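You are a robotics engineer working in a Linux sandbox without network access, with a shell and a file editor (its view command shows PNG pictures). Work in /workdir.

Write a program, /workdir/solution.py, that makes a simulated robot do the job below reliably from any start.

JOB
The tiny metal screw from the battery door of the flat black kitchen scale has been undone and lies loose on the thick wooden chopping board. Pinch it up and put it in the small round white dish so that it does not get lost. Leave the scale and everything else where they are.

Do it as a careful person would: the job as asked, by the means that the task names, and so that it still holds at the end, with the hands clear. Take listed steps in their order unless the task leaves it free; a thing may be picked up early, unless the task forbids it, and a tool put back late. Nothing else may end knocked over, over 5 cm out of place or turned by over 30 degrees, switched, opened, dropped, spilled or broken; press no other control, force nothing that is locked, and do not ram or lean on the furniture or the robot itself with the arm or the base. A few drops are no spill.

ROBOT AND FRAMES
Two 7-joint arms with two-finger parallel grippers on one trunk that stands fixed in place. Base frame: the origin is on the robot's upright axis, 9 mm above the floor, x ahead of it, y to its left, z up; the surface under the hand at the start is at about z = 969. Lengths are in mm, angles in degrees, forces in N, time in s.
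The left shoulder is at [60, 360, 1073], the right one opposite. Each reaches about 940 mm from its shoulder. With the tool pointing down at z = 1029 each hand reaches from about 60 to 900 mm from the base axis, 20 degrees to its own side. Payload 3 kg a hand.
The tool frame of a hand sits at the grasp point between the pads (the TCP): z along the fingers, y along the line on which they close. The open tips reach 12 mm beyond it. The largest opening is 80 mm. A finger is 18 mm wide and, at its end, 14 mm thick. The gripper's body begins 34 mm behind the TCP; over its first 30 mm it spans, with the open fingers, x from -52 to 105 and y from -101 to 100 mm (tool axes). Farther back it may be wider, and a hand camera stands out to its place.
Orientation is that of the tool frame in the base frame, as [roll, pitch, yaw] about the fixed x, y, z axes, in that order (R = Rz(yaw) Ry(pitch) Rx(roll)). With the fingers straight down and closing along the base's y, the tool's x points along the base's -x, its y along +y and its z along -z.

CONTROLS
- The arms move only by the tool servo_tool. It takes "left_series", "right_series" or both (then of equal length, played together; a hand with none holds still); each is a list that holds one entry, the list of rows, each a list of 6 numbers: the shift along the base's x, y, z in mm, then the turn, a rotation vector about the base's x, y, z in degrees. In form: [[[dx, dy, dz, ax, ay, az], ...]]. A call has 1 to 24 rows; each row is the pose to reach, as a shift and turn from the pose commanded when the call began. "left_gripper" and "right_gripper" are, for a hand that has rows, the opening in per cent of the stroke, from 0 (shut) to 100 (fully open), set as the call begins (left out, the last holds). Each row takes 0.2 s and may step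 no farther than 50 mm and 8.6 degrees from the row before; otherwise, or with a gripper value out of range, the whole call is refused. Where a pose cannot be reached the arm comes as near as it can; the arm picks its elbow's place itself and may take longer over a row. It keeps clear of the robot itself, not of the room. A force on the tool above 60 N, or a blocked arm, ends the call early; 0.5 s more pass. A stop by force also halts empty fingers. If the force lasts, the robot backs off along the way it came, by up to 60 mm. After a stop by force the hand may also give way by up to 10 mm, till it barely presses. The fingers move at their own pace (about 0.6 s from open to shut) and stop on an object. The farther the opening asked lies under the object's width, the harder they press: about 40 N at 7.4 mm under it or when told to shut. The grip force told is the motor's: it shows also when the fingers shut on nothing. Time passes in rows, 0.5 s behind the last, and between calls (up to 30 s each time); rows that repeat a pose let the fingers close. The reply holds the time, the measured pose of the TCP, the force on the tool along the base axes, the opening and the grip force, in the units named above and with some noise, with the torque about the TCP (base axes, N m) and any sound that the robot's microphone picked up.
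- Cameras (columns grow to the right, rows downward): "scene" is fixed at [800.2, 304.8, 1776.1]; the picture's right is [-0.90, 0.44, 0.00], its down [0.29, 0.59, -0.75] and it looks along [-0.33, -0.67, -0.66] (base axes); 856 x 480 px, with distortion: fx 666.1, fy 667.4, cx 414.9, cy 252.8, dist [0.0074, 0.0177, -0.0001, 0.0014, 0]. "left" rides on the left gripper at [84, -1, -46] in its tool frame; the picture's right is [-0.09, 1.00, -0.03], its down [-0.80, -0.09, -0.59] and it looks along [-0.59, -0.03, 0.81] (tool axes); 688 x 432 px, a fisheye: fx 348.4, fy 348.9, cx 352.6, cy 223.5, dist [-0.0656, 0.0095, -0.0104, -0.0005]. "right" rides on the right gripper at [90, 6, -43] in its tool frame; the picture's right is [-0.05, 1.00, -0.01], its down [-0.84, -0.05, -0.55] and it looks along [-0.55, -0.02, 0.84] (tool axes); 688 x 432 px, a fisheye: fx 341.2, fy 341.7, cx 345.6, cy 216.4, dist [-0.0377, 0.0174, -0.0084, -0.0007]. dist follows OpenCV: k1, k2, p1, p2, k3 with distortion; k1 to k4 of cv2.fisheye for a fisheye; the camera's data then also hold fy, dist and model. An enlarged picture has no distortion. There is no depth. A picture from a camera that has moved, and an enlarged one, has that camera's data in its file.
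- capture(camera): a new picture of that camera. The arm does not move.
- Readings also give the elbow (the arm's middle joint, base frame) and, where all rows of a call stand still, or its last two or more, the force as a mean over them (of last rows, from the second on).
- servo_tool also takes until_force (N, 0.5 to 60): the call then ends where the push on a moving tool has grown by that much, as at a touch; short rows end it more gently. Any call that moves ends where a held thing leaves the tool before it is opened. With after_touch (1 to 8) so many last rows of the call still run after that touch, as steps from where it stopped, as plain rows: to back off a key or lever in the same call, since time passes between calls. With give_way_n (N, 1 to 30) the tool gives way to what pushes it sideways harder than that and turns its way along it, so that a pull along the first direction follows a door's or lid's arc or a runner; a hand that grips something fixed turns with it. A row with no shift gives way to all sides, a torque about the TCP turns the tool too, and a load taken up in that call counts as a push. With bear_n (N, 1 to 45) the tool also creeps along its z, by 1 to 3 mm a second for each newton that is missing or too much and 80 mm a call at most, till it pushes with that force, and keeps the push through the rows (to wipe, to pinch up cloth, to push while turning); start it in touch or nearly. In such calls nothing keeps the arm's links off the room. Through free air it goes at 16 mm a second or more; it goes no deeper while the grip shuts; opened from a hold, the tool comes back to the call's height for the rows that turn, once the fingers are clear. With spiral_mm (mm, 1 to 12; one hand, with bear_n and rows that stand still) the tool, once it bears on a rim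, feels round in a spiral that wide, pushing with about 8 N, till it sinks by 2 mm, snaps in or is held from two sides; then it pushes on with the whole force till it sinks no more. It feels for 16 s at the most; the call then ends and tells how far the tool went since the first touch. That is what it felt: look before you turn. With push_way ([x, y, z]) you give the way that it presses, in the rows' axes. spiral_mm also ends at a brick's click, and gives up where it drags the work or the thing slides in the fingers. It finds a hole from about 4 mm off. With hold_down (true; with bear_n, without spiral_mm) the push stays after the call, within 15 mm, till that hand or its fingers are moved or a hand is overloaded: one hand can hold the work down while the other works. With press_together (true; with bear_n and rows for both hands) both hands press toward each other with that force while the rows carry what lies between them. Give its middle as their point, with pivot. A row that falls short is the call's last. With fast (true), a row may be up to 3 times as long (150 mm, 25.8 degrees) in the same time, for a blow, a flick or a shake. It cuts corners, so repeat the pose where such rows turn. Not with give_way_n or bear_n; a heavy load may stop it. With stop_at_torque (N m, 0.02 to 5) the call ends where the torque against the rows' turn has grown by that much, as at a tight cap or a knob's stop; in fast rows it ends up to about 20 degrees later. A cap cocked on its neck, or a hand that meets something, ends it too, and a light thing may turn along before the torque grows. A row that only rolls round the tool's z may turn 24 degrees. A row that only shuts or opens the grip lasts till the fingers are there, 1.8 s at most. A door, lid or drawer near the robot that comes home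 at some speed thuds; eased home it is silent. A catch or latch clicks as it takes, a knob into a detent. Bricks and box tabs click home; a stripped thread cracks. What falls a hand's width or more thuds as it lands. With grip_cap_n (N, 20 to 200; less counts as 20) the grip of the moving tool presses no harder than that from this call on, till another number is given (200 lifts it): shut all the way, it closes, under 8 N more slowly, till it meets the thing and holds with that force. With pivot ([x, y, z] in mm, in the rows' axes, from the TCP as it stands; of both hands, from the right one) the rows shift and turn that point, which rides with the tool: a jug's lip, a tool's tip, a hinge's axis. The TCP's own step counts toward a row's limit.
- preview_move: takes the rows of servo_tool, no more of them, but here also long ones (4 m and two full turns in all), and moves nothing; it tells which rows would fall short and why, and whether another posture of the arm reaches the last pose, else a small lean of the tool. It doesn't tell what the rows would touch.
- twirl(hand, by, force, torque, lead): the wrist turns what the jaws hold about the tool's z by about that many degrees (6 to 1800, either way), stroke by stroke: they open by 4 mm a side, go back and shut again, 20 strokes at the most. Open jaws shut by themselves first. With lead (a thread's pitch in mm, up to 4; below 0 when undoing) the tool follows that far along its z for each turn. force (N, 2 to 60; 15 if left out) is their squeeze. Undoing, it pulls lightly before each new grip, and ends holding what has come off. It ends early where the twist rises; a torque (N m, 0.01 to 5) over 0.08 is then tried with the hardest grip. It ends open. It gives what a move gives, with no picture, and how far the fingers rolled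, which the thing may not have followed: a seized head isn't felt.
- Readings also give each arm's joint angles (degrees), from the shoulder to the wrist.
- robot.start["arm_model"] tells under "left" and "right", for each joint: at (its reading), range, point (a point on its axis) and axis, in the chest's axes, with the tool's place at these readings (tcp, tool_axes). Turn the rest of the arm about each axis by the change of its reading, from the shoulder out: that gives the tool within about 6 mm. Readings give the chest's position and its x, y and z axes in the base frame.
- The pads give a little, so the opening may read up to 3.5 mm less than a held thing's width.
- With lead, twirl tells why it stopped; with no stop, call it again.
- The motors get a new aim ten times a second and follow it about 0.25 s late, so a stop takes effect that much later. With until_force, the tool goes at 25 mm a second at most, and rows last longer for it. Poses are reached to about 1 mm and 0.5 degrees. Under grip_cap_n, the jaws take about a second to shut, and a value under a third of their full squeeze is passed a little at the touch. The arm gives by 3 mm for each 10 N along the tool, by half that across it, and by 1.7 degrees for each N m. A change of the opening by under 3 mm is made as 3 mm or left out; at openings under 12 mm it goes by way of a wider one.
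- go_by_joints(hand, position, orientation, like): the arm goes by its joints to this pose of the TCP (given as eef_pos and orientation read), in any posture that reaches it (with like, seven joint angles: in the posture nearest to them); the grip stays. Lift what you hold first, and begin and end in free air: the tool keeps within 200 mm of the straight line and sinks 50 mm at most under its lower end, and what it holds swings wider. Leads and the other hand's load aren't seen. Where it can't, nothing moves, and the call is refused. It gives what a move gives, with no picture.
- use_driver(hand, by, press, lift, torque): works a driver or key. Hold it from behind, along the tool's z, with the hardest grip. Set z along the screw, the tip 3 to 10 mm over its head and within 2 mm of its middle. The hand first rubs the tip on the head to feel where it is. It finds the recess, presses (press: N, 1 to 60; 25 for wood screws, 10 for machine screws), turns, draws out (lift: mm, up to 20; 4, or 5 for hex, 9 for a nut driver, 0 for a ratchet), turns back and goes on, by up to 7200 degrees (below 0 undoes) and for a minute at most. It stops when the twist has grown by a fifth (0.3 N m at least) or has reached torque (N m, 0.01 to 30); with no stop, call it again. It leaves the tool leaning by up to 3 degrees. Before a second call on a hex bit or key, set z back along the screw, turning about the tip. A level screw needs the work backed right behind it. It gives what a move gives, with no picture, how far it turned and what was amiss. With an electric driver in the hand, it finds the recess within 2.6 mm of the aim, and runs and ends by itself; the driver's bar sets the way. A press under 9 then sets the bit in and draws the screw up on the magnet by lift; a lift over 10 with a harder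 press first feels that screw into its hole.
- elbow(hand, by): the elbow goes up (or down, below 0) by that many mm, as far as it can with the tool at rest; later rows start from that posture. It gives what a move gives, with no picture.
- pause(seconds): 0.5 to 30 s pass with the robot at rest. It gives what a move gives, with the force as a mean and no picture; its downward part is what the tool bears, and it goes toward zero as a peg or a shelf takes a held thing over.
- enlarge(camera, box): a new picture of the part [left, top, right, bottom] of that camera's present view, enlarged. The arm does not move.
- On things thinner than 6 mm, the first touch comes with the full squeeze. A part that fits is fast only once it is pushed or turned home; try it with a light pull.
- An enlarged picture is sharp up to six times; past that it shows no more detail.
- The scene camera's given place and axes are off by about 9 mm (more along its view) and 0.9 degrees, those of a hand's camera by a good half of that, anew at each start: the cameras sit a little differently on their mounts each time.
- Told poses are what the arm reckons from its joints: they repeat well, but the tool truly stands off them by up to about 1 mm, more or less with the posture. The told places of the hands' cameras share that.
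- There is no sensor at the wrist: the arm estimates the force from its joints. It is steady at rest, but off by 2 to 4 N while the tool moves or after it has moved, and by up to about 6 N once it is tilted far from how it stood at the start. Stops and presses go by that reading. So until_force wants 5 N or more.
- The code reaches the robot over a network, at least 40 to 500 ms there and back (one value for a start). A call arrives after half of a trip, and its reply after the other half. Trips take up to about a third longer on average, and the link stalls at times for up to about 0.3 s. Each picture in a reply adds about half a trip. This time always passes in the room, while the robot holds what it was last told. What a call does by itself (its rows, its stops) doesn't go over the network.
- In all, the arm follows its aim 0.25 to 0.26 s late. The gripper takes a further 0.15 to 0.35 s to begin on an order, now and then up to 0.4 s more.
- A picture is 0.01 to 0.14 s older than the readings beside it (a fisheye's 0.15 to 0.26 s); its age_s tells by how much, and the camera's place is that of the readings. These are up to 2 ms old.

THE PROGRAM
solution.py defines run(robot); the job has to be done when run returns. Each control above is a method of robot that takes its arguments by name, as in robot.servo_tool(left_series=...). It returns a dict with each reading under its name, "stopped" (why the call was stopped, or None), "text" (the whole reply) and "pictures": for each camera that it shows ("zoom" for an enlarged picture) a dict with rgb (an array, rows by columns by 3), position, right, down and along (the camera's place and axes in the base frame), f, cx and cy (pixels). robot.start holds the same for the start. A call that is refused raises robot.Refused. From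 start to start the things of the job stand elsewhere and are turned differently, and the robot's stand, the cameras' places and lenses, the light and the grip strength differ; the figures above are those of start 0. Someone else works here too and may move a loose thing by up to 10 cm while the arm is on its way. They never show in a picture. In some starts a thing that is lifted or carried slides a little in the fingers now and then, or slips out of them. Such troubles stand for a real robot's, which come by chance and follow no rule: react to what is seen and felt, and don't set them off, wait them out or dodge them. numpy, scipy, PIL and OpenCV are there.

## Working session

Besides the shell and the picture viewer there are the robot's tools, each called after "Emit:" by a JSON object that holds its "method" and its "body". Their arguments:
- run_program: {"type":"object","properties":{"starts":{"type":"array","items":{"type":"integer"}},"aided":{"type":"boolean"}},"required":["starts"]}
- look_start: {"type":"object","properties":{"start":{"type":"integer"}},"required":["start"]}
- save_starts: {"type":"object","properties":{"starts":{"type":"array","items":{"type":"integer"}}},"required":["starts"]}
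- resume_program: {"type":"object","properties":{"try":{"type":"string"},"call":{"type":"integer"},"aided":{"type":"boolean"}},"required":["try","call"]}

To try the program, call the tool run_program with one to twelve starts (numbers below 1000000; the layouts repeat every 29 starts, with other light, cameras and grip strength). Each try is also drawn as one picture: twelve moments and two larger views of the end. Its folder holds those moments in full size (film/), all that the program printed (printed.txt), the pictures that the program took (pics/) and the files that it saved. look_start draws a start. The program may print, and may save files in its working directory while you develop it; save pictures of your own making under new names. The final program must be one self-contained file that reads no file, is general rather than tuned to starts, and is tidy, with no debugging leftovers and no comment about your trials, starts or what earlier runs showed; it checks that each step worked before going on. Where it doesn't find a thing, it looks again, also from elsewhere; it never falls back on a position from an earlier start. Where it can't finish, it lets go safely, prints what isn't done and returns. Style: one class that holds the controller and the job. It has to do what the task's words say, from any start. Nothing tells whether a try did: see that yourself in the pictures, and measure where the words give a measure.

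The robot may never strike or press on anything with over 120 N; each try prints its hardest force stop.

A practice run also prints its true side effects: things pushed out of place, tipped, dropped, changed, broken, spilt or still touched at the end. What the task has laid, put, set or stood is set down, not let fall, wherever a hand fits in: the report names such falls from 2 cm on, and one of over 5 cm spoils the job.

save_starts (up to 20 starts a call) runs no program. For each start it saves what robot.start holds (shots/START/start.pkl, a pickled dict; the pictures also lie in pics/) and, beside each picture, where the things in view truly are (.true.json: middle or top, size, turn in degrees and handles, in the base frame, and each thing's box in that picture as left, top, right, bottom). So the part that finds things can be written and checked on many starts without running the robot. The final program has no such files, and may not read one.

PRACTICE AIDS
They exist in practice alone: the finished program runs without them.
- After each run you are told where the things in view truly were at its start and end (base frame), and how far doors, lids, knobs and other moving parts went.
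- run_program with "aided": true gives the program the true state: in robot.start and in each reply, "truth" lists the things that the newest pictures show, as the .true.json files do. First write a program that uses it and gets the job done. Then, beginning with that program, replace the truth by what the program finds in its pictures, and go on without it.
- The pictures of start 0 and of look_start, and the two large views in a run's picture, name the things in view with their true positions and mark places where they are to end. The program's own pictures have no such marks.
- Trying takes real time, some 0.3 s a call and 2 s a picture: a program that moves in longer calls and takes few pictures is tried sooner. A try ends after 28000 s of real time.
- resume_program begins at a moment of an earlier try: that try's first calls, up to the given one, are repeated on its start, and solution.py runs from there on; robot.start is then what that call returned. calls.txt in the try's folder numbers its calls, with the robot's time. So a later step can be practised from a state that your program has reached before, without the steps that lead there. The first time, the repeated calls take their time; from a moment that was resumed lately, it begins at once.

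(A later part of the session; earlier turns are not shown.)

View /workdir/v/a.png

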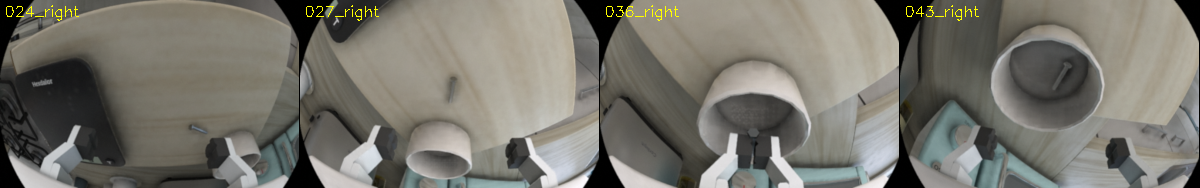

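Emit:
{"method": "run_program", "body": {"starts": [120,121,122,123,124,125,126,127,128], "aided": false}}

```text
start 120: the program ran to its end; ended at 60 s after 26 calls; force stops 0; side effects: none; picture: runs/023_start120/film.png
truly, at the start (base frame, mm): screw middle [576.0, 331.0, 1028.0], turned 128.0 degrees; ramekin middle [683.0, 337.0, 1049.0], turned -73.0 degrees
truly, at the end (base frame, mm): screw middle [681.0, 339.0, 1032.0], turned 89.0 degrees; ramekin middle [683.0, 337.0, 1049.0], turned -73.0 degrees; chopping board middle [647.0, 246.0, 995.0], turned -94.0 degrees; kitchen scale middle [645.0, 143.0, 1034.0], turned 86.0 degrees; kitchen scale tare button middle [733.0, 188.0, 1045.0], slid to -0.0 (shut 0.0, open 2.0)
truly, parts that move: kitchen scale tare button slides from 0 (shut) to 2 (open) mm: -0 at the start, -0 to -0 on the way, -0 at the end; microwave start button slides from 0 (shut) to 2 (open) mm: -0 at the start, -0 to -0 on the way, -0 at the end; microwave time dial turns from 0 (shut) to 240 (open) degrees: 0 at the start, 0 to 0 on the way, 0 at the end; microwave stop button slides from 0 (shut) to 2 (open) mm: -0 at the start, -0 to -0 on the way, -0 at the end; toaster cancel button slides from 0 (shut) to 2 (open) mm: -0 at the start, -0 to -0 on the way, -0 at the end; toaster lever slides from 0 (shut) to 81 (open) mm: -0 at the start, -0 to -0 on the way, -0 at the end; salt mill button slides from 0 (shut) to 2 (open) mm: -0 at the start, -0 to -0 on the way, -0 at the end; toaster browning dial turns from 0 (shut) to 250 (open) degrees: 100 at the start, 100 to 100 on the way, 100 at the end
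The screw lies in the dish.

start 121: the program ran to its end; ended at 68 s after 27 calls; force stops 0; side effects: none; picture: runs/023_start121/film.png
truly, at the start (base frame, mm): screw middle [776.0, -178.0, 1034.0], turned 96.0 degrees; ramekin middle [839.0, -255.0, 1054.0], turned 20.0 degrees
truly, at the end (base frame, mm): screw middle [839.0, -253.0, 1038.0], turned 98.0 degrees; ramekin middle [839.0, -255.0, 1054.0], turned 20.0 degrees; kitchen scale middle [693.0, -327.0, 1040.0], turned 42.0 degrees; oven mode dial middle [264.0, -461.0, 861.0], turned to 0.0 degrees (shut 0.0, open 270.0); kitchen scale tare button middle [787.0, -355.0, 1051.0], slid to -0.0 (shut 0.0, open 2.0); chopping board middle [766.0, -254.0, 1001.0], turned -138.0 degrees
truly, parts that move: oven mode dial turns from 0 (shut) to 270 (open) degrees: 0 at the start, 0 to 0 on the way, 0 at the end; kitchen scale tare button slides from 0 (shut) to 2 (open) mm: -0 at the start, -0 to -0 on the way, -0 at the end; microwave start button slides from 0 (shut) to 2 (open) mm: -0 at the start, -0 to -0 on the way, -0 at the end; microwave time dial turns from 0 (shut) to 240 (open) degrees: 0 at the start, 0 to 0 on the way, 0 at the end; microwave stop button slides from 0 (shut) to 2 (open) mm: -0 at the start, -0 to -0 on the way, -0 at the end; toaster cancel button slides from 0 (shut) to 2 (open) mm: -0 at the start, -0 to -0 on the way, -0 at the end; toaster lever slides from 0 (shut) to 81 (open) mm: -0 at the start, -0 to -0 on the way, -0 at the end; toaster browning dial turns from 0 (shut) to 250 (open) degrees: 100 at the start, 100 to 100 on the way, 100 at the end
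The screw lies in the dish.

start 122: the program ran to its end; ended at 65 s after 26 calls; force stops 0; side effects: none; picture: runs/023_start122/film.png
truly, at the start (base frame, mm): screw middle [679.0, -153.0, 909.0], turned -174.0 degrees; ramekin middle [759.0, -216.0, 927.0], turned -155.0 degrees; kitchen scale middle [619.0, -309.0, 915.0], turned 52.0 degrees; kitchen scale tare button middle [706.0, -320.0, 924.0], slid to -0.0 (shut 0.0, open 2.0); microwave door middle [973.0, 116.0, 981.0], turned to 0.0 degrees (shut 0.0, open 100.0); chopping board middle [672.0, -235.0, 880.0], turned -128.0 degrees; pepper mill button middle [799.0, -642.0, 1011.0], slid to -0.0 (shut 0.0, open 2.0); salt mill button middle [861.0, -578.0, 1011.0], slid to -0.0 (shut 0.0, open 2.0); filter funnel middle [951.0, 385.0, 1018.0], turned -142.0 degrees
truly, at the end (base frame, mm): screw middle [759.0, -215.0, 913.0], turned 87.0 degrees; ramekin middle [759.0, -216.0, 927.0], turned -155.0 degrees; kitchen scale middle [619.0, -309.0, 915.0], turned 52.0 degrees; oven mode dial middle [341.0, -450.0, 757.0], turned to 0.0 degrees (shut 0.0, open 270.0); chopping board middle [672.0, -235.0, 880.0], turned -128.0 degrees; kitchen scale tare button middle [706.0, -320.0, 924.0], slid to -0.0 (shut 0.0, open 2.0)
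truly, parts that move: kitchen scale tare button slides from 0 (shut) to 2 (open) mm: -0 at the start, -0 to -0 on the way, -0 at the end; microwave door turns from 0 (shut) to 100 (open) degrees: 0 at the start, 0 to 0 on the way, 0 at the end; pepper mill button slides from 0 (shut) to 2 (open) mm: -0 at the start, -0 to -0 on the way, -0 at the end; salt mill button slides from 0 (shut) to 2 (open) mm: -0 at the start, -0 to -0 on the way, -0 at the end; oven mode dial turns from 0 (shut) to 270 (open) degrees: 0 at the start, 0 to 0 on the way, 0 at the end; microwave start button slides from 0 (shut) to 2 (open) mm: -0 at the start, -0 to -0 on the way, -0 at the end; microwave time dial turns from 0 (shut) to 240 (open) degrees: 0 at the start, 0 to 0 on the way, 0 at the end; microwave stop button slides from 0 (shut) to 2 (open) mm: -0 at the start, -0 to -0 on the way, -0 at the end
The screw lies in the dish.

start 123: the program ran to its end; ended at 78 s after 34 calls; force stops 0; side effects: none; picture: runs/023_start123/film.png
truly, at the start (base frame, mm): screw middle [571.0, 255.0, 927.0], turned 142.0 degrees; ramekin middle [742.0, 314.0, 945.0], turned 76.0 degrees; microwave stop button middle [698.0, 605.0, 1009.0], slid to -0.0 (shut 0.0, open 2.0); microwave start button middle [727.0, 581.0, 1009.0], slid to -0.0 (shut 0.0, open 2.0); microwave door middle [552.0, 738.0, 1000.0], turned to 0.0 degrees (shut 0.0, open 100.0); microwave time dial middle [708.0, 587.0, 939.0], turned to 0.0 degrees (shut 0.0, open 240.0); kitchen scale middle [660.0, 119.0, 932.0], turned 91.0 degrees; speaker middle [650.0, 831.0, 1146.0], turned -38.0 degrees; speaker stand middle [681.0, 816.0, 1181.0], turned -38.0 degrees; chopping board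 middle [653.0, 211.0, 897.0], turned -89.0 degrees; kitchen scale tare button middle [734.0, 167.0, 942.0], slid to -0.0 (shut 0.0, open 2.0); microwave middle [680.0, 816.0, 994.0], turned -38.0 degrees
truly, at the end (base frame, mm): screw middle [742.0, 316.0, 930.0], turned 86.0 degrees; ramekin middle [742.0, 314.0, 945.0], turned 76.0 degrees; chopping board middle [653.0, 211.0, 897.0], turned -89.0 degrees; kitchen scale middle [660.0, 119.0, 932.0], turned 91.0 degrees; kitchen scale tare button middle [734.0, 167.0, 942.0], slid to -0.0 (shut 0.0, open 2.0); microwave stop button middle [698.0, 605.0, 1009.0], slid to -0.0 (shut 0.0, open 2.0); microwave time dial middle [708.0, 587.0, 939.0], turned to 0.0 degrees (shut 0.0, open 240.0); microwave start button middle [727.0, 581.0, 1009.0], slid to -0.0 (shut 0.0, open 2.0); microwave door middle [552.0, 738.0, 1000.0], turned to 0.0 degrees (shut 0.0, open 100.0)
truly, parts that move: microwave stop button slides from 0 (shut) to 2 (open) mm: -0 at the start, -0 to -0 on the way, -0 at the end; microwave start button slides from 0 (shut) to 2 (open) mm: -0 at the start, -0 to -0 on the way, -0 at the end; microwave door turns from 0 (shut) to 100 (open) degrees: 0 at the start, 0 to 0 on the way, 0 at the end; microwave time dial turns from 0 (shut) to 240 (open) degrees: 0 at the start, 0 to 0 on the way, 0 at the end; kitchen scale tare button slides from 0 (shut) to 2 (open) mm: -0 at the start, -0 to -0 on the way, -0 at the end; toaster cancel button slides from 0 (shut) to 2 (open) mm: -0 at the start, -0 to -0 on the way, -0 at the end; toaster lever slides from 0 (shut) to 72 (open) mm: -0 at the start, -0 to -0 on the way, -0 at the end; toaster browning dial turns from 0 (shut) to 250 (open)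 degrees: 100 at the start, 100 to 100 on the way, 100 at the end
Setback: the board is not at the height for which the screw was sighted
The screw lies in the dish.

start 124: the program ran to its end; ended at 107 s after 38 calls; force stops 0; side effects: none; picture: runs/023_start124/film.png
truly, at the start (base frame, mm): screw middle [750.0, -99.0, 1008.0], turned -139.0 degrees; ramekin middle [839.0, -68.0, 1028.0], turned 120.0 degrees
truly, at the end (base frame, mm): screw middle [851.0, -136.0, 1012.0], turned -71.0 degrees; ramekin middle [853.0, -138.0, 1028.0], turned 120.0 degrees; kitchen scale middle [716.0, -269.0, 1014.0], turned 50.0 degrees; chopping board middle [778.0, -188.0, 976.0], turned -130.0 degrees; kitchen scale tare button middle [812.0, -283.0, 1025.0], slid to -0.0 (shut 0.0, open 2.0); oven mode dial middle [324.0, -448.0, 838.0], turned to 0.0 degrees (shut 0.0, open 270.0)
truly, parts that move: kitchen scale tare button slides from 0 (shut) to 2 (open) mm: -0 at the start, -0 to -0 on the way, -0 at the end; oven mode dial turns from 0 (shut) to 270 (open) degrees: 0 at the start, 0 to 0 on the way, 0 at the end; microwave start button slides from 0 (shut) to 2 (open) mm: -0 at the start, -0 to -0 on the way, -0 at the end; microwave time dial turns from 0 (shut) to 240 (open) degrees: 0 at the start, 0 to 0 on the way, 0 at the end; microwave stop button slides from 0 (shut) to 2 (open) mm: -0 at the start, -0 to -0 on the way, -0 at the end; microwave door turns from 0 (shut) to 100 (open) degrees: 0 at the start, 0 to 0 on the way, 0 at the end; toaster lever slides from 0 (shut) to 79 (open) mm: -0 at the start, -0 to -0 on the way, -0 at the end; toaster browning dial turns from 0 (shut) to 250 (open) degrees: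 100 at the start, 100 to 100 on the way, 100 at the end
Setback: the board is not at the height for which the screw was sighted
The screw lies in the dish.

start 125: the program ran to its end; ended at 76 s after 26 calls; force stops 0; side effects: none; picture: runs/023_start125/film.png
truly, at the start (base frame, mm): screw middle [605.0, 263.0, 934.0], turned -118.0 degrees; ramekin middle [649.0, 369.0, 953.0], turned -104.0 degrees; kitchen scale middle [667.0, 91.0, 939.0], turned 84.0 degrees; kitchen scale tare button middle [749.0, 129.0, 949.0], slid to -0.0 (shut 0.0, open 2.0); chopping board middle [673.0, 185.0, 904.0], turned -96.0 degrees
truly, at the end (base frame, mm): screw middle [648.0, 369.0, 938.0], turned -15.0 degrees; ramekin middle [650.0, 369.0, 953.0], turned -104.0 degrees; chopping board middle [673.0, 185.0, 904.0], turned -96.0 degrees; kitchen scale middle [667.0, 91.0, 939.0], turned 84.0 degrees; microwave door middle [648.0, 684.0, 1009.0], turned to 0.0 degrees (shut 0.0, open 100.0); microwave stop button middle [782.0, 532.0, 1018.0], slid to -0.0 (shut 0.0, open 2.0)
truly, parts that move: kitchen scale tare button slides from 0 (shut) to 2 (open) mm: -0 at the start, -0 to -0 on the way, -0 at the end; microwave door turns from 0 (shut) to 100 (open) degrees: 0 at the start, 0 to 0 on the way, 0 at the end; microwave stop button slides from 0 (shut) to 2 (open) mm: -0 at the start, -0 to -0 on the way, -0 at the end; microwave time dial turns from 0 (shut) to 240 (open) degrees: 0 at the start, 0 to 0 on the way, 0 at the end; microwave start button slides from 0 (shut) to 2 (open) mm: -0 at the start, -0 to -0 on the way, -0 at the end; toaster cancel button slides from 0 (shut) to 2 (open) mm: -0 at the start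, -0 to -0 on the way, -0 at the end; toaster lever slides from 0 (shut) to 74 (open) mm: -0 at the start, -0 to -0 on the way, -0 at the end; toaster browning dial turns from 0 (shut) to 250 (open) degrees: 100 at the start, 100 to 100 on the way, 100 at the end
The screw lies in the dish.

start 126: the program ran to its end; ended at 65 s after 27 calls; force stops 0; side effects: none; picture: runs/023_start126/film.png
truly, at the start (base frame, mm): screw middle [611.0, -286.0, 920.0], turned 57.0 degrees; ramekin middle [678.0, -196.0, 938.0], turned 126.0 degrees; kitchen scale middle [577.0, -444.0, 925.0], turned 50.0 degrees; kitchen scale tare button middle [663.0, -456.0, 934.0], slid to -0.0 (shut 0.0, open 2.0); chopping board middle [631.0, -370.0, 891.0], turned -130.0 degrees; salt mill button middle [772.0, -602.0, 1022.0], slid to -0.0 (shut 0.0, open 2.0); pepper mill button middle [754.0, -721.0, 1022.0], slid to -0.0 (shut 0.0, open 2.0); electric salt mill middle [772.0, -602.0, 942.0], turned -148.0 degrees; microwave door middle [930.0, 69.0, 992.0], turned to 0.0 degrees (shut 0.0, open 100.0)
truly, at the end (base frame, mm): screw middle [705.0, -241.0, 923.0], turned 116.0 degrees; ramekin middle [706.0, -243.0, 938.0], turned 127.0 degrees; kitchen scale middle [577.0, -444.0, 925.0], turned 50.0 degrees; chopping board middle [631.0, -370.0, 891.0], turned -130.0 degrees; oven mode dial middle [277.0, -479.0, 767.0], turned to 0.0 degrees (shut 0.0, open 270.0); kitchen scale tare button middle [663.0, -456.0, 934.0], slid to -0.0 (shut 0.0, open 2.0)
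truly, parts that move: kitchen scale tare button slides from 0 (shut) to 2 (open) mm: -0 at the start, -0 to -0 on the way, -0 at the end; salt mill button slides from 0 (shut) to 2 (open) mm: -0 at the start, -0 to -0 on the way, -0 at the end; pepper mill button slides from 0 (shut) to 2 (open) mm: -0 at the start, -0 to -0 on the way, -0 at the end; microwave door turns from 0 (shut) to 100 (open) degrees: 0 at the start, 0 to 0 on the way, 0 at the end; oven mode dial turns from 0 (shut) to 270 (open) degrees: 0 at the start, 0 to 0 on the way, 0 at the end; microwave start button slides from 0 (shut) to 2 (open) mm: -0 at the start, -0 to -0 on the way, -0 at the end; microwave time dial turns from 0 (shut) to 240 (open) degrees: 0 at the start, 0 to 0 on the way, 0 at the end; microwave stop button slides from 0 (shut) to 2 (open) mm: -0 at the start, -0 to -0 on the way, -0 at the end
The screw lies in the dish.

start 127: the program ran to its end; ended at 67 s after 27 calls; force stops 0; side effects: none; picture: runs/023_start127/film.png
truly, at the start (base frame, mm): screw middle [648.0, -255.0, 917.0], turned 16.0 degrees; ramekin middle [734.0, -170.0, 934.0], turned -31.0 degrees; kitchen scale middle [597.0, -386.0, 922.0], turned 40.0 degrees; kitchen scale tare button middle [679.0, -414.0, 931.0], slid to -0.0 (shut 0.0, open 2.0); chopping board middle [664.0, -325.0, 887.0], turned -140.0 degrees; kitchen roll middle [870.0, -438.0, 975.0], turned -123.0 degrees; pepper mill button middle [797.0, -655.0, 1018.0], slid to -0.0 (shut 0.0, open 2.0)
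truly, at the end (base frame, mm): screw middle [747.0, -241.0, 920.0], turned 100.0 degrees; ramekin middle [747.0, -243.0, 934.0], turned -30.0 degrees; kitchen scale middle [597.0, -386.0, 922.0], turned 40.0 degrees; oven mode dial middle [325.0, -445.0, 764.0], turned to 0.0 degrees (shut 0.0, open 270.0); chopping board middle [664.0, -325.0, 887.0], turned -140.0 degrees; kitchen scale tare button middle [679.0, -414.0, 931.0], slid to -0.0 (shut 0.0, open 2.0)
truly, parts that move: kitchen scale tare button slides from 0 (shut) to 2 (open) mm: -0 at the start, -0 to -0 on the way, -0 at the end; pepper mill button slides from 0 (shut) to 2 (open) mm: -0 at the start, -0 to -0 on the way, -0 at the end; oven mode dial turns from 0 (shut) to 270 (open) degrees: 0 at the start, 0 to 0 on the way, 0 at the end; microwave start button slides from 0 (shut) to 2 (open) mm: -0 at the start, -0 to -0 on the way, -0 at the end; microwave time dial turns from 0 (shut) to 240 (open) degrees: 0 at the start, 0 to 0 on the way, 0 at the end; microwave stop button slides from 0 (shut) to 2 (open) mm: -0 at the start, -0 to -0 on the way, -0 at the end; toaster lever slides from 0 (shut) to 71 (open) mm: -0 at the start, -0 to -0 on the way, -0 at the end; microwave door turns from 0 (shut) to 100 (open) degrees: 0 at the start, 0 to 0 on the way, 0 at the end
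The screw lies in the dish.

start 128: the program ran to its end; ended at 73 s after 30 calls; force stops 0; side effects: none; picture: runs/023_start128/film.png
truly, at the start (base frame, mm): screw middle [682.0, -227.0, 1051.0], turned 114.0 degrees; ramekin middle [812.0, -173.0, 1072.0], turned -71.0 degrees; kitchen scale middle [608.0, -399.0, 1057.0], turned 48.0 degrees; kitchen scale tare button middle [706.0, -418.0, 1068.0], slid to -0.0 (shut 0.0, open 2.0); salt mill button middle [796.0, -626.0, 1168.0], slid to -0.0 (shut 0.0, open 2.0)
truly, at the end (base frame, mm): screw middle [810.0, -171.0, 1055.0], turned 120.0 degrees; ramekin middle [812.0, -173.0, 1072.0], turned -71.0 degrees; kitchen scale middle [608.0, -399.0, 1057.0], turned 48.0 degrees; chopping board middle [674.0, -319.0, 1018.0], turned -132.0 degrees; kitchen scale tare button middle [706.0, -418.0, 1068.0], slid to -0.0 (shut 0.0, open 2.0); oven mode dial middle [225.0, -473.0, 877.0], turned to -0.0 degrees (shut 0.0, open 270.0)
truly, parts that move: kitchen scale tare button slides from 0 (shut) to 2 (open) mm: -0 at the start, -0 to -0 on the way, -0 at the end; salt mill button slides from 0 (shut) to 2 (open) mm: -0 at the start, -0 to -0 on the way, -0 at the end; oven mode dial turns from 0 (shut) to 270 (open) degrees: -0 at the start, -0 to -0 on the way, -0 at the end; microwave start button slides from 0 (shut) to 2 (open) mm: -0 at the start, -0 to -0 on the way, -0 at the end; microwave time dial turns from 0 (shut) to 240 (open) degrees: 0 at the start, 0 to 0 on the way, 0 at the end; microwave stop button slides from 0 (shut) to 2 (open) mm: -0 at the start, -0 to -0 on the way, -0 at the end; toaster cancel button slides from 0 (shut) to 2 (open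) mm: -0 at the start, -0 to -0 on the way, -0 at the end; toaster lever slides from 0 (shut) to 82 (open) mm: -0 at the start, -0 to -0 on the way, -0 at the end
The screw lies in the dish.
```

Emit:
{"method": "run_program", "body": {"starts": [129,130,131,132,133,134,135,136,137,138], "aided": false}}

```text
start 129: the program ran to its end; ended at 67 s after 28 calls; force stops 0; side effects: none; picture: runs/024_start129/film.png
truly, at the start (base frame, mm): screw middle [561.0, 331.0, 1016.0], turned 164.0 degrees; ramekin middle [714.0, 341.0, 1036.0], turned -64.0 degrees; kitchen scale middle [650.0, 167.0, 1022.0], turned 91.0 degrees; kitchen scale tare button middle [731.0, 219.0, 1032.0], slid to -0.0 (shut 0.0, open 2.0); chopping board middle [643.0, 268.0, 984.0], turned -89.0 degrees; microwave door middle [571.0, 803.0, 1096.0], turned to 0.0 degrees (shut 0.0, open 100.0); microwave stop button middle [730.0, 658.0, 1106.0], slid to -0.0 (shut 0.0, open 2.0)
truly, at the end (base frame, mm): screw middle [716.0, 341.0, 1020.0], turned 88.0 degrees; ramekin middle [714.0, 341.0, 1036.0], turned -64.0 degrees; chopping board middle [643.0, 268.0, 984.0], turned -89.0 degrees; kitchen scale middle [650.0, 167.0, 1022.0], turned 91.0 degrees; kitchen scale tare button middle [731.0, 219.0, 1032.0], slid to -0.0 (shut 0.0, open 2.0)
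truly, parts that move: kitchen scale tare button slides from 0 (shut) to 2 (open) mm: -0 at the start, -0 to -0 on the way, -0 at the end; microwave door turns from 0 (shut) to 100 (open) degrees: 0 at the start, 0 to 0 on the way, 0 at the end; microwave stop button slides from 0 (shut) to 2 (open) mm: -0 at the start, -0 to -0 on the way, -0 at the end; toaster cancel button slides from 0 (shut) to 2 (open) mm: -0 at the start, -0 to -0 on the way, -0 at the end; microwave start button slides from 0 (shut) to 2 (open) mm: -0 at the start, -0 to -0 on the way, -0 at the end; microwave time dial turns from 0 (shut) to 240 (open) degrees: 0 at the start, 0 to 0 on the way, 0 at the end; toaster lever slides from 0 (shut) to 79 (open) mm: -0 at the start, -0 to -0 on the way, -0 at the end; toaster browning dial turns from 0 (shut) to 250 (open) degrees: 100 at the start, 100 to 100 on the way, 100 at the end
The screw lies in the dish.

start 130: the program ran to its end; ended at 66 s after 29 calls; force stops 0; side effects: none; picture: runs/024_start130/film.png
truly, at the start (base frame, mm): screw middle [628.0, 243.0, 1000.0], turned 99.0 degrees; ramekin middle [679.0, 347.0, 1019.0], turned -76.0 degrees; kitchen scale middle [699.0, 88.0, 1005.0], turned 84.0 degrees; kitchen scale tare button middle [786.0, 130.0, 1016.0], slid to -0.0 (shut 0.0, open 2.0); chopping board middle [704.0, 189.0, 967.0], turned -96.0 degrees; microwave door middle [654.0, 762.0, 1080.0], turned to 0.0 degrees (shut 0.0, open 100.0)
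truly, at the end (base frame, mm): screw middle [746.0, 357.0, 1003.0], turned 150.0 degrees; ramekin middle [746.0, 355.0, 1019.0], turned -76.0 degrees; chopping board middle [704.0, 189.0, 967.0], turned -96.0 degrees; kitchen scale middle [699.0, 88.0, 1005.0], turned 84.0 degrees
truly, parts that move: kitchen scale tare button slides from 0 (shut) to 2 (open) mm: -0 at the start, -0 to -0 on the way, -0 at the end; microwave door turns from 0 (shut) to 100 (open) degrees: 0 at the start, 0 to 0 on the way, 0 at the end; microwave start button slides from 0 (shut) to 2 (open) mm: -0 at the start, -0 to -0 on the way, -0 at the end; microwave time dial turns from 0 (shut) to 240 (open) degrees: 0 at the start, 0 to 0 on the way, 0 at the end; microwave stop button slides from 0 (shut) to 2 (open) mm: -0 at the start, -0 to -0 on the way, -0 at the end; toaster cancel button slides from 0 (shut) to 2 (open) mm: -0 at the start, -0 to -0 on the way, -0 at the end; toaster lever slides from 0 (shut) to 79 (open) mm: -0 at the start, -0 to -0 on the way, -0 at the end; toaster browning dial turns from 0 (shut) to 250 (open) degrees: 100 at the start, 100 to 100 on the way, 100 at the end
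The screw lies in the dish.

start 131: the program ran to its end; ended at 72 s after 28 calls; force stops 0; side effects: none; picture: runs/024_start131/film.png
truly, at the start (base frame, mm): screw middle [601.0, -379.0, 1043.0], turned 23.0 degrees; ramekin middle [712.0, -327.0, 1063.0], turned 56.0 degrees; kitchen scale middle [520.0, -502.0, 1048.0], turned 39.0 degrees; kitchen scale tare button middle [614.0, -535.0, 1059.0], slid to -0.0 (shut 0.0, open 2.0); chopping board middle [597.0, -432.0, 1009.0], turned -141.0 degrees
truly, at the end (base frame, mm): screw middle [661.0, -298.0, 1046.0], turned -84.0 degrees; ramekin middle [663.0, -298.0, 1063.0], turned 57.0 degrees; kitchen scale middle [520.0, -502.0, 1048.0], turned 39.0 degrees; chopping board middle [597.0, -432.0, 1009.0], turned -141.0 degrees; kitchen scale tare button middle [614.0, -535.0, 1059.0], slid to -0.0 (shut 0.0, open 2.0); oven mode dial middle [181.0, -536.0, 868.0], turned to -0.0 degrees (shut 0.0, open 270.0)
truly, parts that move: kitchen scale tare button slides from 0 (shut) to 2 (open) mm: -0 at the start, -0 to -0 on the way, -0 at the end; oven mode dial turns from 0 (shut) to 270 (open) degrees: -0 at the start, -0 to -0 on the way, -0 at the end; microwave start button slides from 0 (shut) to 2 (open) mm: -0 at the start, -0 to -0 on the way, -0 at the end; microwave time dial turns from 0 (shut) to 240 (open) degrees: 0 at the start, 0 to 0 on the way, 0 at the end; microwave stop button slides from 0 (shut) to 2 (open) mm: -0 at the start, -0 to -0 on the way, -0 at the end; toaster cancel button slides from 0 (shut) to 2 (open) mm: -0 at the start, -0 to -0 on the way, -0 at the end; toaster lever slides from 0 (shut) to 82 (open) mm: -0 at the start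, -0 to -0 on the way, -0 at the end; toaster browning dial turns from 0 (shut) to 250 (open) degrees: 100 at the start, 100 to 100 on the way, 100 at the end
The screw lies in the dish.

start 132: the program ran to its end; ended at 91 s after 40 calls; force stops 0; side effects: none; picture: runs/024_start132/film.png
truly, at the start (base frame, mm): screw middle [646.0, 408.0, 1028.0], turned 176.0 degrees; ramekin middle [749.0, 414.0, 1048.0], turned 104.0 degrees; kitchen scale middle [711.0, 218.0, 1034.0], turned 88.0 degrees
truly, at the end (base frame, mm): screw middle [749.0, 414.0, 1032.0], turned 94.0 degrees; ramekin middle [749.0, 414.0, 1048.0], turned 104.0 degrees; chopping board middle [709.0, 321.0, 995.0], turned -92.0 degrees; kitchen scale middle [711.0, 218.0, 1034.0], turned 88.0 degrees; kitchen scale tare button middle [797.0, 267.0, 1044.0], slid to -0.0 (shut 0.0, open 2.0)
truly, parts that move: kitchen scale tare button slides from 0 (shut) to 2 (open) mm: -0 at the start, -0 to -0 on the way, -0 at the end; microwave start button slides from 0 (shut) to 2 (open) mm: -0 at the start, -0 to -0 on the way, -0 at the end; microwave time dial turns from 0 (shut) to 240 (open) degrees: 0 at the start, 0 to 0 on the way, 0 at the end; microwave stop button slides from 0 (shut) to 2 (open) mm: -0 at the start, -0 to -0 on the way, -0 at the end; toaster cancel button slides from 0 (shut) to 2 (open) mm: -0 at the start, -0 to -0 on the way, -0 at the end; toaster lever slides from 0 (shut) to 81 (open) mm: -0 at the start, -0 to -0 on the way, -0 at the end; toaster browning dial turns from 0 (shut) to 250 (open) degrees: 100 at the start, 100 to 100 on the way, 100 at the end; microwave door turns from 0 (shut) to 100 (open) degrees: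 0 at the start, 0 to 0 on the way, 0 at the end
The screw lies in the dish.

start 133: the program ran to its end; ended at 65 s after 26 calls; force stops 0; side effects: none; picture: runs/024_start133/film.png
truly, at the start (base frame, mm): screw middle [656.0, -256.0, 985.0], turned 113.0 degrees; ramekin middle [802.0, -247.0, 1005.0], turned -145.0 degrees; kitchen scale middle [600.0, -386.0, 991.0], turned 43.0 degrees; kitchen scale tare button middle [692.0, -410.0, 1001.0], slid to -0.0 (shut 0.0, open 2.0); chopping board middle [669.0, -314.0, 954.0], turned -137.0 degrees
truly, at the end (base frame, mm): screw middle [801.0, -246.0, 989.0], turned 100.0 degrees; ramekin middle [802.0, -247.0, 1005.0], turned -145.0 degrees; kitchen scale middle [600.0, -386.0, 991.0], turned 43.0 degrees; chopping board middle [669.0, -314.0, 954.0], turned -137.0 degrees; kitchen scale tare button middle [692.0, -410.0, 1001.0], slid to -0.0 (shut 0.0, open 2.0); oven mode dial middle [286.0, -479.0, 819.0], turned to 0.0 degrees (shut 0.0, open 270.0)
truly, parts that move: kitchen scale tare button slides from 0 (shut) to 2 (open) mm: -0 at the start, -0 to -0 on the way, -0 at the end; oven mode dial turns from 0 (shut) to 270 (open) degrees: 0 at the start, 0 to 0 on the way, 0 at the end; toaster cancel button slides from 0 (shut) to 2 (open) mm: -0 at the start, -0 to -0 on the way, -0 at the end; microwave start button slides from 0 (shut) to 2 (open) mm: -0 at the start, -0 to -0 on the way, -0 at the end; microwave time dial turns from 0 (shut) to 240 (open) degrees: 0 at the start, 0 to 0 on the way, 0 at the end; toaster lever slides from 0 (shut) to 78 (open) mm: -0 at the start, -0 to -0 on the way, -0 at the end; microwave stop button slides from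 0 (shut) to 2 (open) mm: -0 at the start, -0 to -0 on the way, -0 at the end; toaster browning dial turns from 0 (shut) to 250 (open) degrees: 100 at the start, 100 to 100 on the way, 100 at the end
The screw lies in the dish.

start 134: the program ran to its end; ended at 61 s after 26 calls; force stops 0; side effects: none; picture: runs/024_start134/film.png
truly, at the start (base frame, mm): screw middle [585.0, -193.0, 927.0], turned 96.0 degrees; ramekin middle [653.0, -215.0, 946.0], turned 91.0 degrees; kitchen scale middle [567.0, -328.0, 933.0], turned 57.0 degrees; kitchen scale tare button middle [656.0, -330.0, 942.0], slid to -0.0 (shut 0.0, open 2.0); chopping board middle [614.0, -247.0, 898.0], turned -123.0 degrees
truly, at the end (base frame, mm): screw middle [653.0, -213.0, 931.0], turned 105.0 degrees; ramekin middle [654.0, -215.0, 946.0], turned 91.0 degrees; kitchen scale middle [567.0, -328.0, 933.0], turned 57.0 degrees; chopping board middle [614.0, -247.0, 898.0], turned -123.0 degrees; oven mode dial middle [313.0, -466.0, 772.0], turned to 0.0 degrees (shut 0.0, open 270.0); kitchen scale tare button middle [656.0, -330.0, 942.0], slid to -0.0 (shut 0.0, open 2.0)
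truly, parts that move: kitchen scale tare button slides from 0 (shut) to 2 (open) mm: -0 at the start, -0 to -0 on the way, -0 at the end; oven mode dial turns from 0 (shut) to 270 (open) degrees: 0 at the start, 0 to 0 on the way, 0 at the end; microwave start button slides from 0 (shut) to 2 (open) mm: -0 at the start, -0 to -0 on the way, -0 at the end; microwave time dial turns from 0 (shut) to 240 (open) degrees: 0 at the start, 0 to 0 on the way, 0 at the end; microwave stop button slides from 0 (shut) to 2 (open) mm: -0 at the start, -0 to -0 on the way, -0 at the end; toaster cancel button slides from 0 (shut) to 2 (open) mm: -0 at the start, -0 to -0 on the way, -0 at the end; toaster lever slides from 0 (shut) to 73 (open) mm: -0 at the start, -0 to -0 on the way, -0 at the end; salt mill button slides from 0 (shut) to 2 (open) mm: -0 at the start, -0 to -0 on the way, -0 at the end
The screw lies in the dish.

start 135: the program ran to its end; ended at 88 s after 38 calls; force stops 0; side effects: none; picture: runs/024_start135/film.png
truly, at the start (base frame, mm): screw middle [662.0, -152.0, 930.0], turned -91.0 degrees; ramekin middle [675.0, -85.0, 948.0], turned 70.0 degrees; kitchen scale middle [614.0, -331.0, 935.0], turned 53.0 degrees; kitchen scale tare button middle [703.0, -339.0, 945.0], slid to -0.0 (shut 0.0, open 2.0); chopping board middle [666.0, -253.0, 900.0], turned -127.0 degrees
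truly, at the end (base frame, mm): screw middle [673.0, -84.0, 933.0], turned -67.0 degrees; ramekin middle [675.0, -85.0, 948.0], turned 70.0 degrees; kitchen scale middle [614.0, -331.0, 935.0], turned 53.0 degrees; oven mode dial middle [317.0, -452.0, 773.0], turned to 0.0 degrees (shut 0.0, open 270.0); chopping board middle [666.0, -253.0, 900.0], turned -127.0 degrees; kitchen scale tare button middle [703.0, -339.0, 945.0], slid to -0.0 (shut 0.0, open 2.0)
truly, parts that move: kitchen scale tare button slides from 0 (shut) to 2 (open) mm: -0 at the start, -0 to -0 on the way, -0 at the end; oven mode dial turns from 0 (shut) to 270 (open) degrees: 0 at the start, 0 to 0 on the way, 0 at the end; microwave time dial turns from 0 (shut) to 240 (open) degrees: 0 at the start, 0 to 0 on the way, 0 at the end; microwave stop button slides from 0 (shut) to 2 (open) mm: -0 at the start, -0 to -0 on the way, -0 at the end; microwave start button slides from 0 (shut) to 2 (open) mm: -0 at the start, -0 to -0 on the way, -0 at the end; microwave door turns from 0 (shut) to 100 (open) degrees: 0 at the start, 0 to 0 on the way, 0 at the end; toaster lever slides from 0 (shut) to 73 (open) mm: -0 at the start, -0 to -0 on the way, -0 at the end; toaster cancel button slides from 0 (shut) to 2 (open) mm: -0 at the start, -0 to -0 on the way, -0 at the end
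The screw lies in the dish.

start 136: the program ran to its end; ended at 80 s after 33 calls; force stops 0; side effects: none; picture: runs/024_start136/film.png
truly, at the start (base frame, mm): screw middle [563.0, 280.0, 1005.0], turned -111.0 degrees; ramekin middle [717.0, 358.0, 1025.0], turned 96.0 degrees; kitchen scale middle [630.0, 128.0, 1011.0], turned 86.0 degrees; kitchen scale tare button middle [715.0, 173.0, 1021.0], slid to -0.0 (shut 0.0, open 2.0); chopping board middle [631.0, 229.0, 973.0], turned -94.0 degrees
truly, at the end (base frame, mm): screw middle [717.0, 359.0, 1009.0], turned -91.0 degrees; ramekin middle [717.0, 358.0, 1025.0], turned 96.0 degrees; chopping board middle [631.0, 229.0, 973.0], turned -94.0 degrees; kitchen scale middle [630.0, 128.0, 1011.0], turned 86.0 degrees; kitchen scale tare button middle [715.0, 173.0, 1021.0], slid to -0.0 (shut 0.0, open 2.0)
truly, parts that move: kitchen scale tare button slides from 0 (shut) to 2 (open) mm: -0 at the start, -0 to -0 on the way, -0 at the end; microwave start button slides from 0 (shut) to 2 (open) mm: -0 at the start, -0 to -0 on the way, -0 at the end; microwave time dial turns from 0 (shut) to 240 (open) degrees: 0 at the start, 0 to 0 on the way, 0 at the end; microwave stop button slides from 0 (shut) to 2 (open) mm: -0 at the start, -0 to -0 on the way, -0 at the end; toaster cancel button slides from 0 (shut) to 2 (open) mm: -0 at the start, -0 to -0 on the way, -0 at the end; toaster lever slides from 0 (shut) to 80 (open) mm: -0 at the start, -0 to -0 on the way, -0 at the end; toaster browning dial turns from 0 (shut) to 250 (open) degrees: 100 at the start, 100 to 100 on the way, 100 at the end; microwave door turns from 0 (shut) to 100 (open) degrees: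 0 at the start, 0 to 0 on the way, 0 at the end
Setback: the board is not at the height for which the screw was sighted
The screw lies in the dish.

start 137: the program ran to its end; ended at 52 s after 19 calls; force stops 0; side effects: none; picture: runs/024_start137/film.png
truly, at the start (base frame, mm): screw middle [593.0, -216.0, 1046.0], turned -121.0 degrees; ramekin middle [722.0, -279.0, 1066.0], turned 164.0 degrees; kitchen scale middle [556.0, -377.0, 1052.0], turned 47.0 degrees; kitchen scale tare button middle [654.0, -397.0, 1063.0], slid to -0.0 (shut 0.0, open 2.0)
truly, at the end (base frame, mm): screw middle [716.0, -269.0, 1050.0], turned -79.0 degrees; ramekin middle [722.0, -279.0, 1066.0], turned 164.0 degrees; kitchen scale middle [556.0, -377.0, 1052.0], turned 47.0 degrees; chopping board middle [624.0, -297.0, 1013.0], turned -133.0 degrees; kitchen scale tare button middle [654.0, -397.0, 1063.0], slid to -0.0 (shut 0.0, open 2.0); oven mode dial middle [265.0, -531.0, 871.0], turned to -0.0 degrees (shut 0.0, open 270.0)
truly, parts that move: kitchen scale tare button slides from 0 (shut) to 2 (open) mm: -0 at the start, -0 to -0 on the way, -0 at the end; oven mode dial turns from 0 (shut) to 270 (open) degrees: -0 at the start, -0 to -0 on the way, -0 at the end; microwave start button slides from 0 (shut) to 2 (open) mm: -0 at the start, -0 to -0 on the way, -0 at the end; microwave time dial turns from 0 (shut) to 240 (open) degrees: 0 at the start, 0 to 0 on the way, 0 at the end; toaster cancel button slides from 0 (shut) to 2 (open) mm: -0 at the start, -0 to -0 on the way, -0 at the end; microwave stop button slides from 0 (shut) to 2 (open) mm: -0 at the start, -0 to -0 on the way, -0 at the end; toaster lever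 slides from 0 (shut) to 82 (open) mm: -0 at the start, -0 to -0 on the way, -0 at the end; toaster browning dial turns from 0 (shut) to 250 (open) degrees: 100 at the start, 100 to 100 on the way, 100 at the end
Setback: stopped in row 10 (right hand): the held thing left the tool; the commanded pose is now the measured one
The screw lies in the dish.

start 138: the program ran to its end; ended at 72 s after 26 calls; force stops 0; side effects: none; picture: runs/024_start138/film.png
truly, at the start (base frame, mm): screw middle [615.0, -328.0, 1035.0], turned 52.0 degrees; ramekin middle [705.0, -237.0, 1055.0], turned 167.0 degrees; kitchen scale middle [546.0, -496.0, 1041.0], turned 39.0 degrees; kitchen scale tare button middle [639.0, -529.0, 1051.0], slid to -0.0 (shut 0.0, open 2.0); chopping board middle [623.0, -427.0, 1002.0], turned -141.0 degrees
truly, at the end (base frame, mm): screw middle [714.0, -232.0, 1038.0], turned 114.0 degrees; ramekin middle [706.0, -237.0, 1055.0], turned 167.0 degrees; kitchen scale middle [546.0, -496.0, 1041.0], turned 39.0 degrees; chopping board middle [623.0, -427.0, 1002.0], turned -141.0 degrees; kitchen scale tare button middle [639.0, -529.0, 1051.0], slid to -0.0 (shut 0.0, open 2.0); oven mode dial middle [220.0, -518.0, 862.0], turned to 0.0 degrees (shut 0.0, open 270.0)
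truly, parts that move: kitchen scale tare button slides from 0 (shut) to 2 (open) mm: -0 at the start, -0 to -0 on the way, -0 at the end; oven mode dial turns from 0 (shut) to 270 (open) degrees: 0 at the start, 0 to 0 on the way, 0 at the end; microwave start button slides from 0 (shut) to 2 (open) mm: -0 at the start, -0 to -0 on the way, -0 at the end; microwave time dial turns from 0 (shut) to 240 (open) degrees: 0 at the start, 0 to 0 on the way, 0 at the end; microwave stop button slides from 0 (shut) to 2 (open) mm: -0 at the start, -0 to -0 on the way, -0 at the end; microwave door turns from 0 (shut) to 100 (open) degrees: 0 at the start, 0 to 0 on the way, 0 at the end; toaster lever slides from 0 (shut) to 81 (open) mm: -0 at the start, -0 to -0 on the way, -0 at the end; toaster cancel button slides from 0 (shut) to 2 (open) mm: -0 at the start, -0 to -0 on the way, -0 at the end
The screw lies in the dish.
```

```bash
cd /workdir && ls -la solution.py && cmp solution.py final.py && python3 -c "import ast;ast.parse(open('solution.py').read());print('ok')" && grep -n "open(\|imwrite\|truth\|pickle" solution.py | head
```

```text
-rw-r--r-- 1 agent agent 57785 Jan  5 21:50 solution.py
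ok
1080:            self.lay_in_the_open(screw)
1082:    def lay_in_the_open(self, screw):
```

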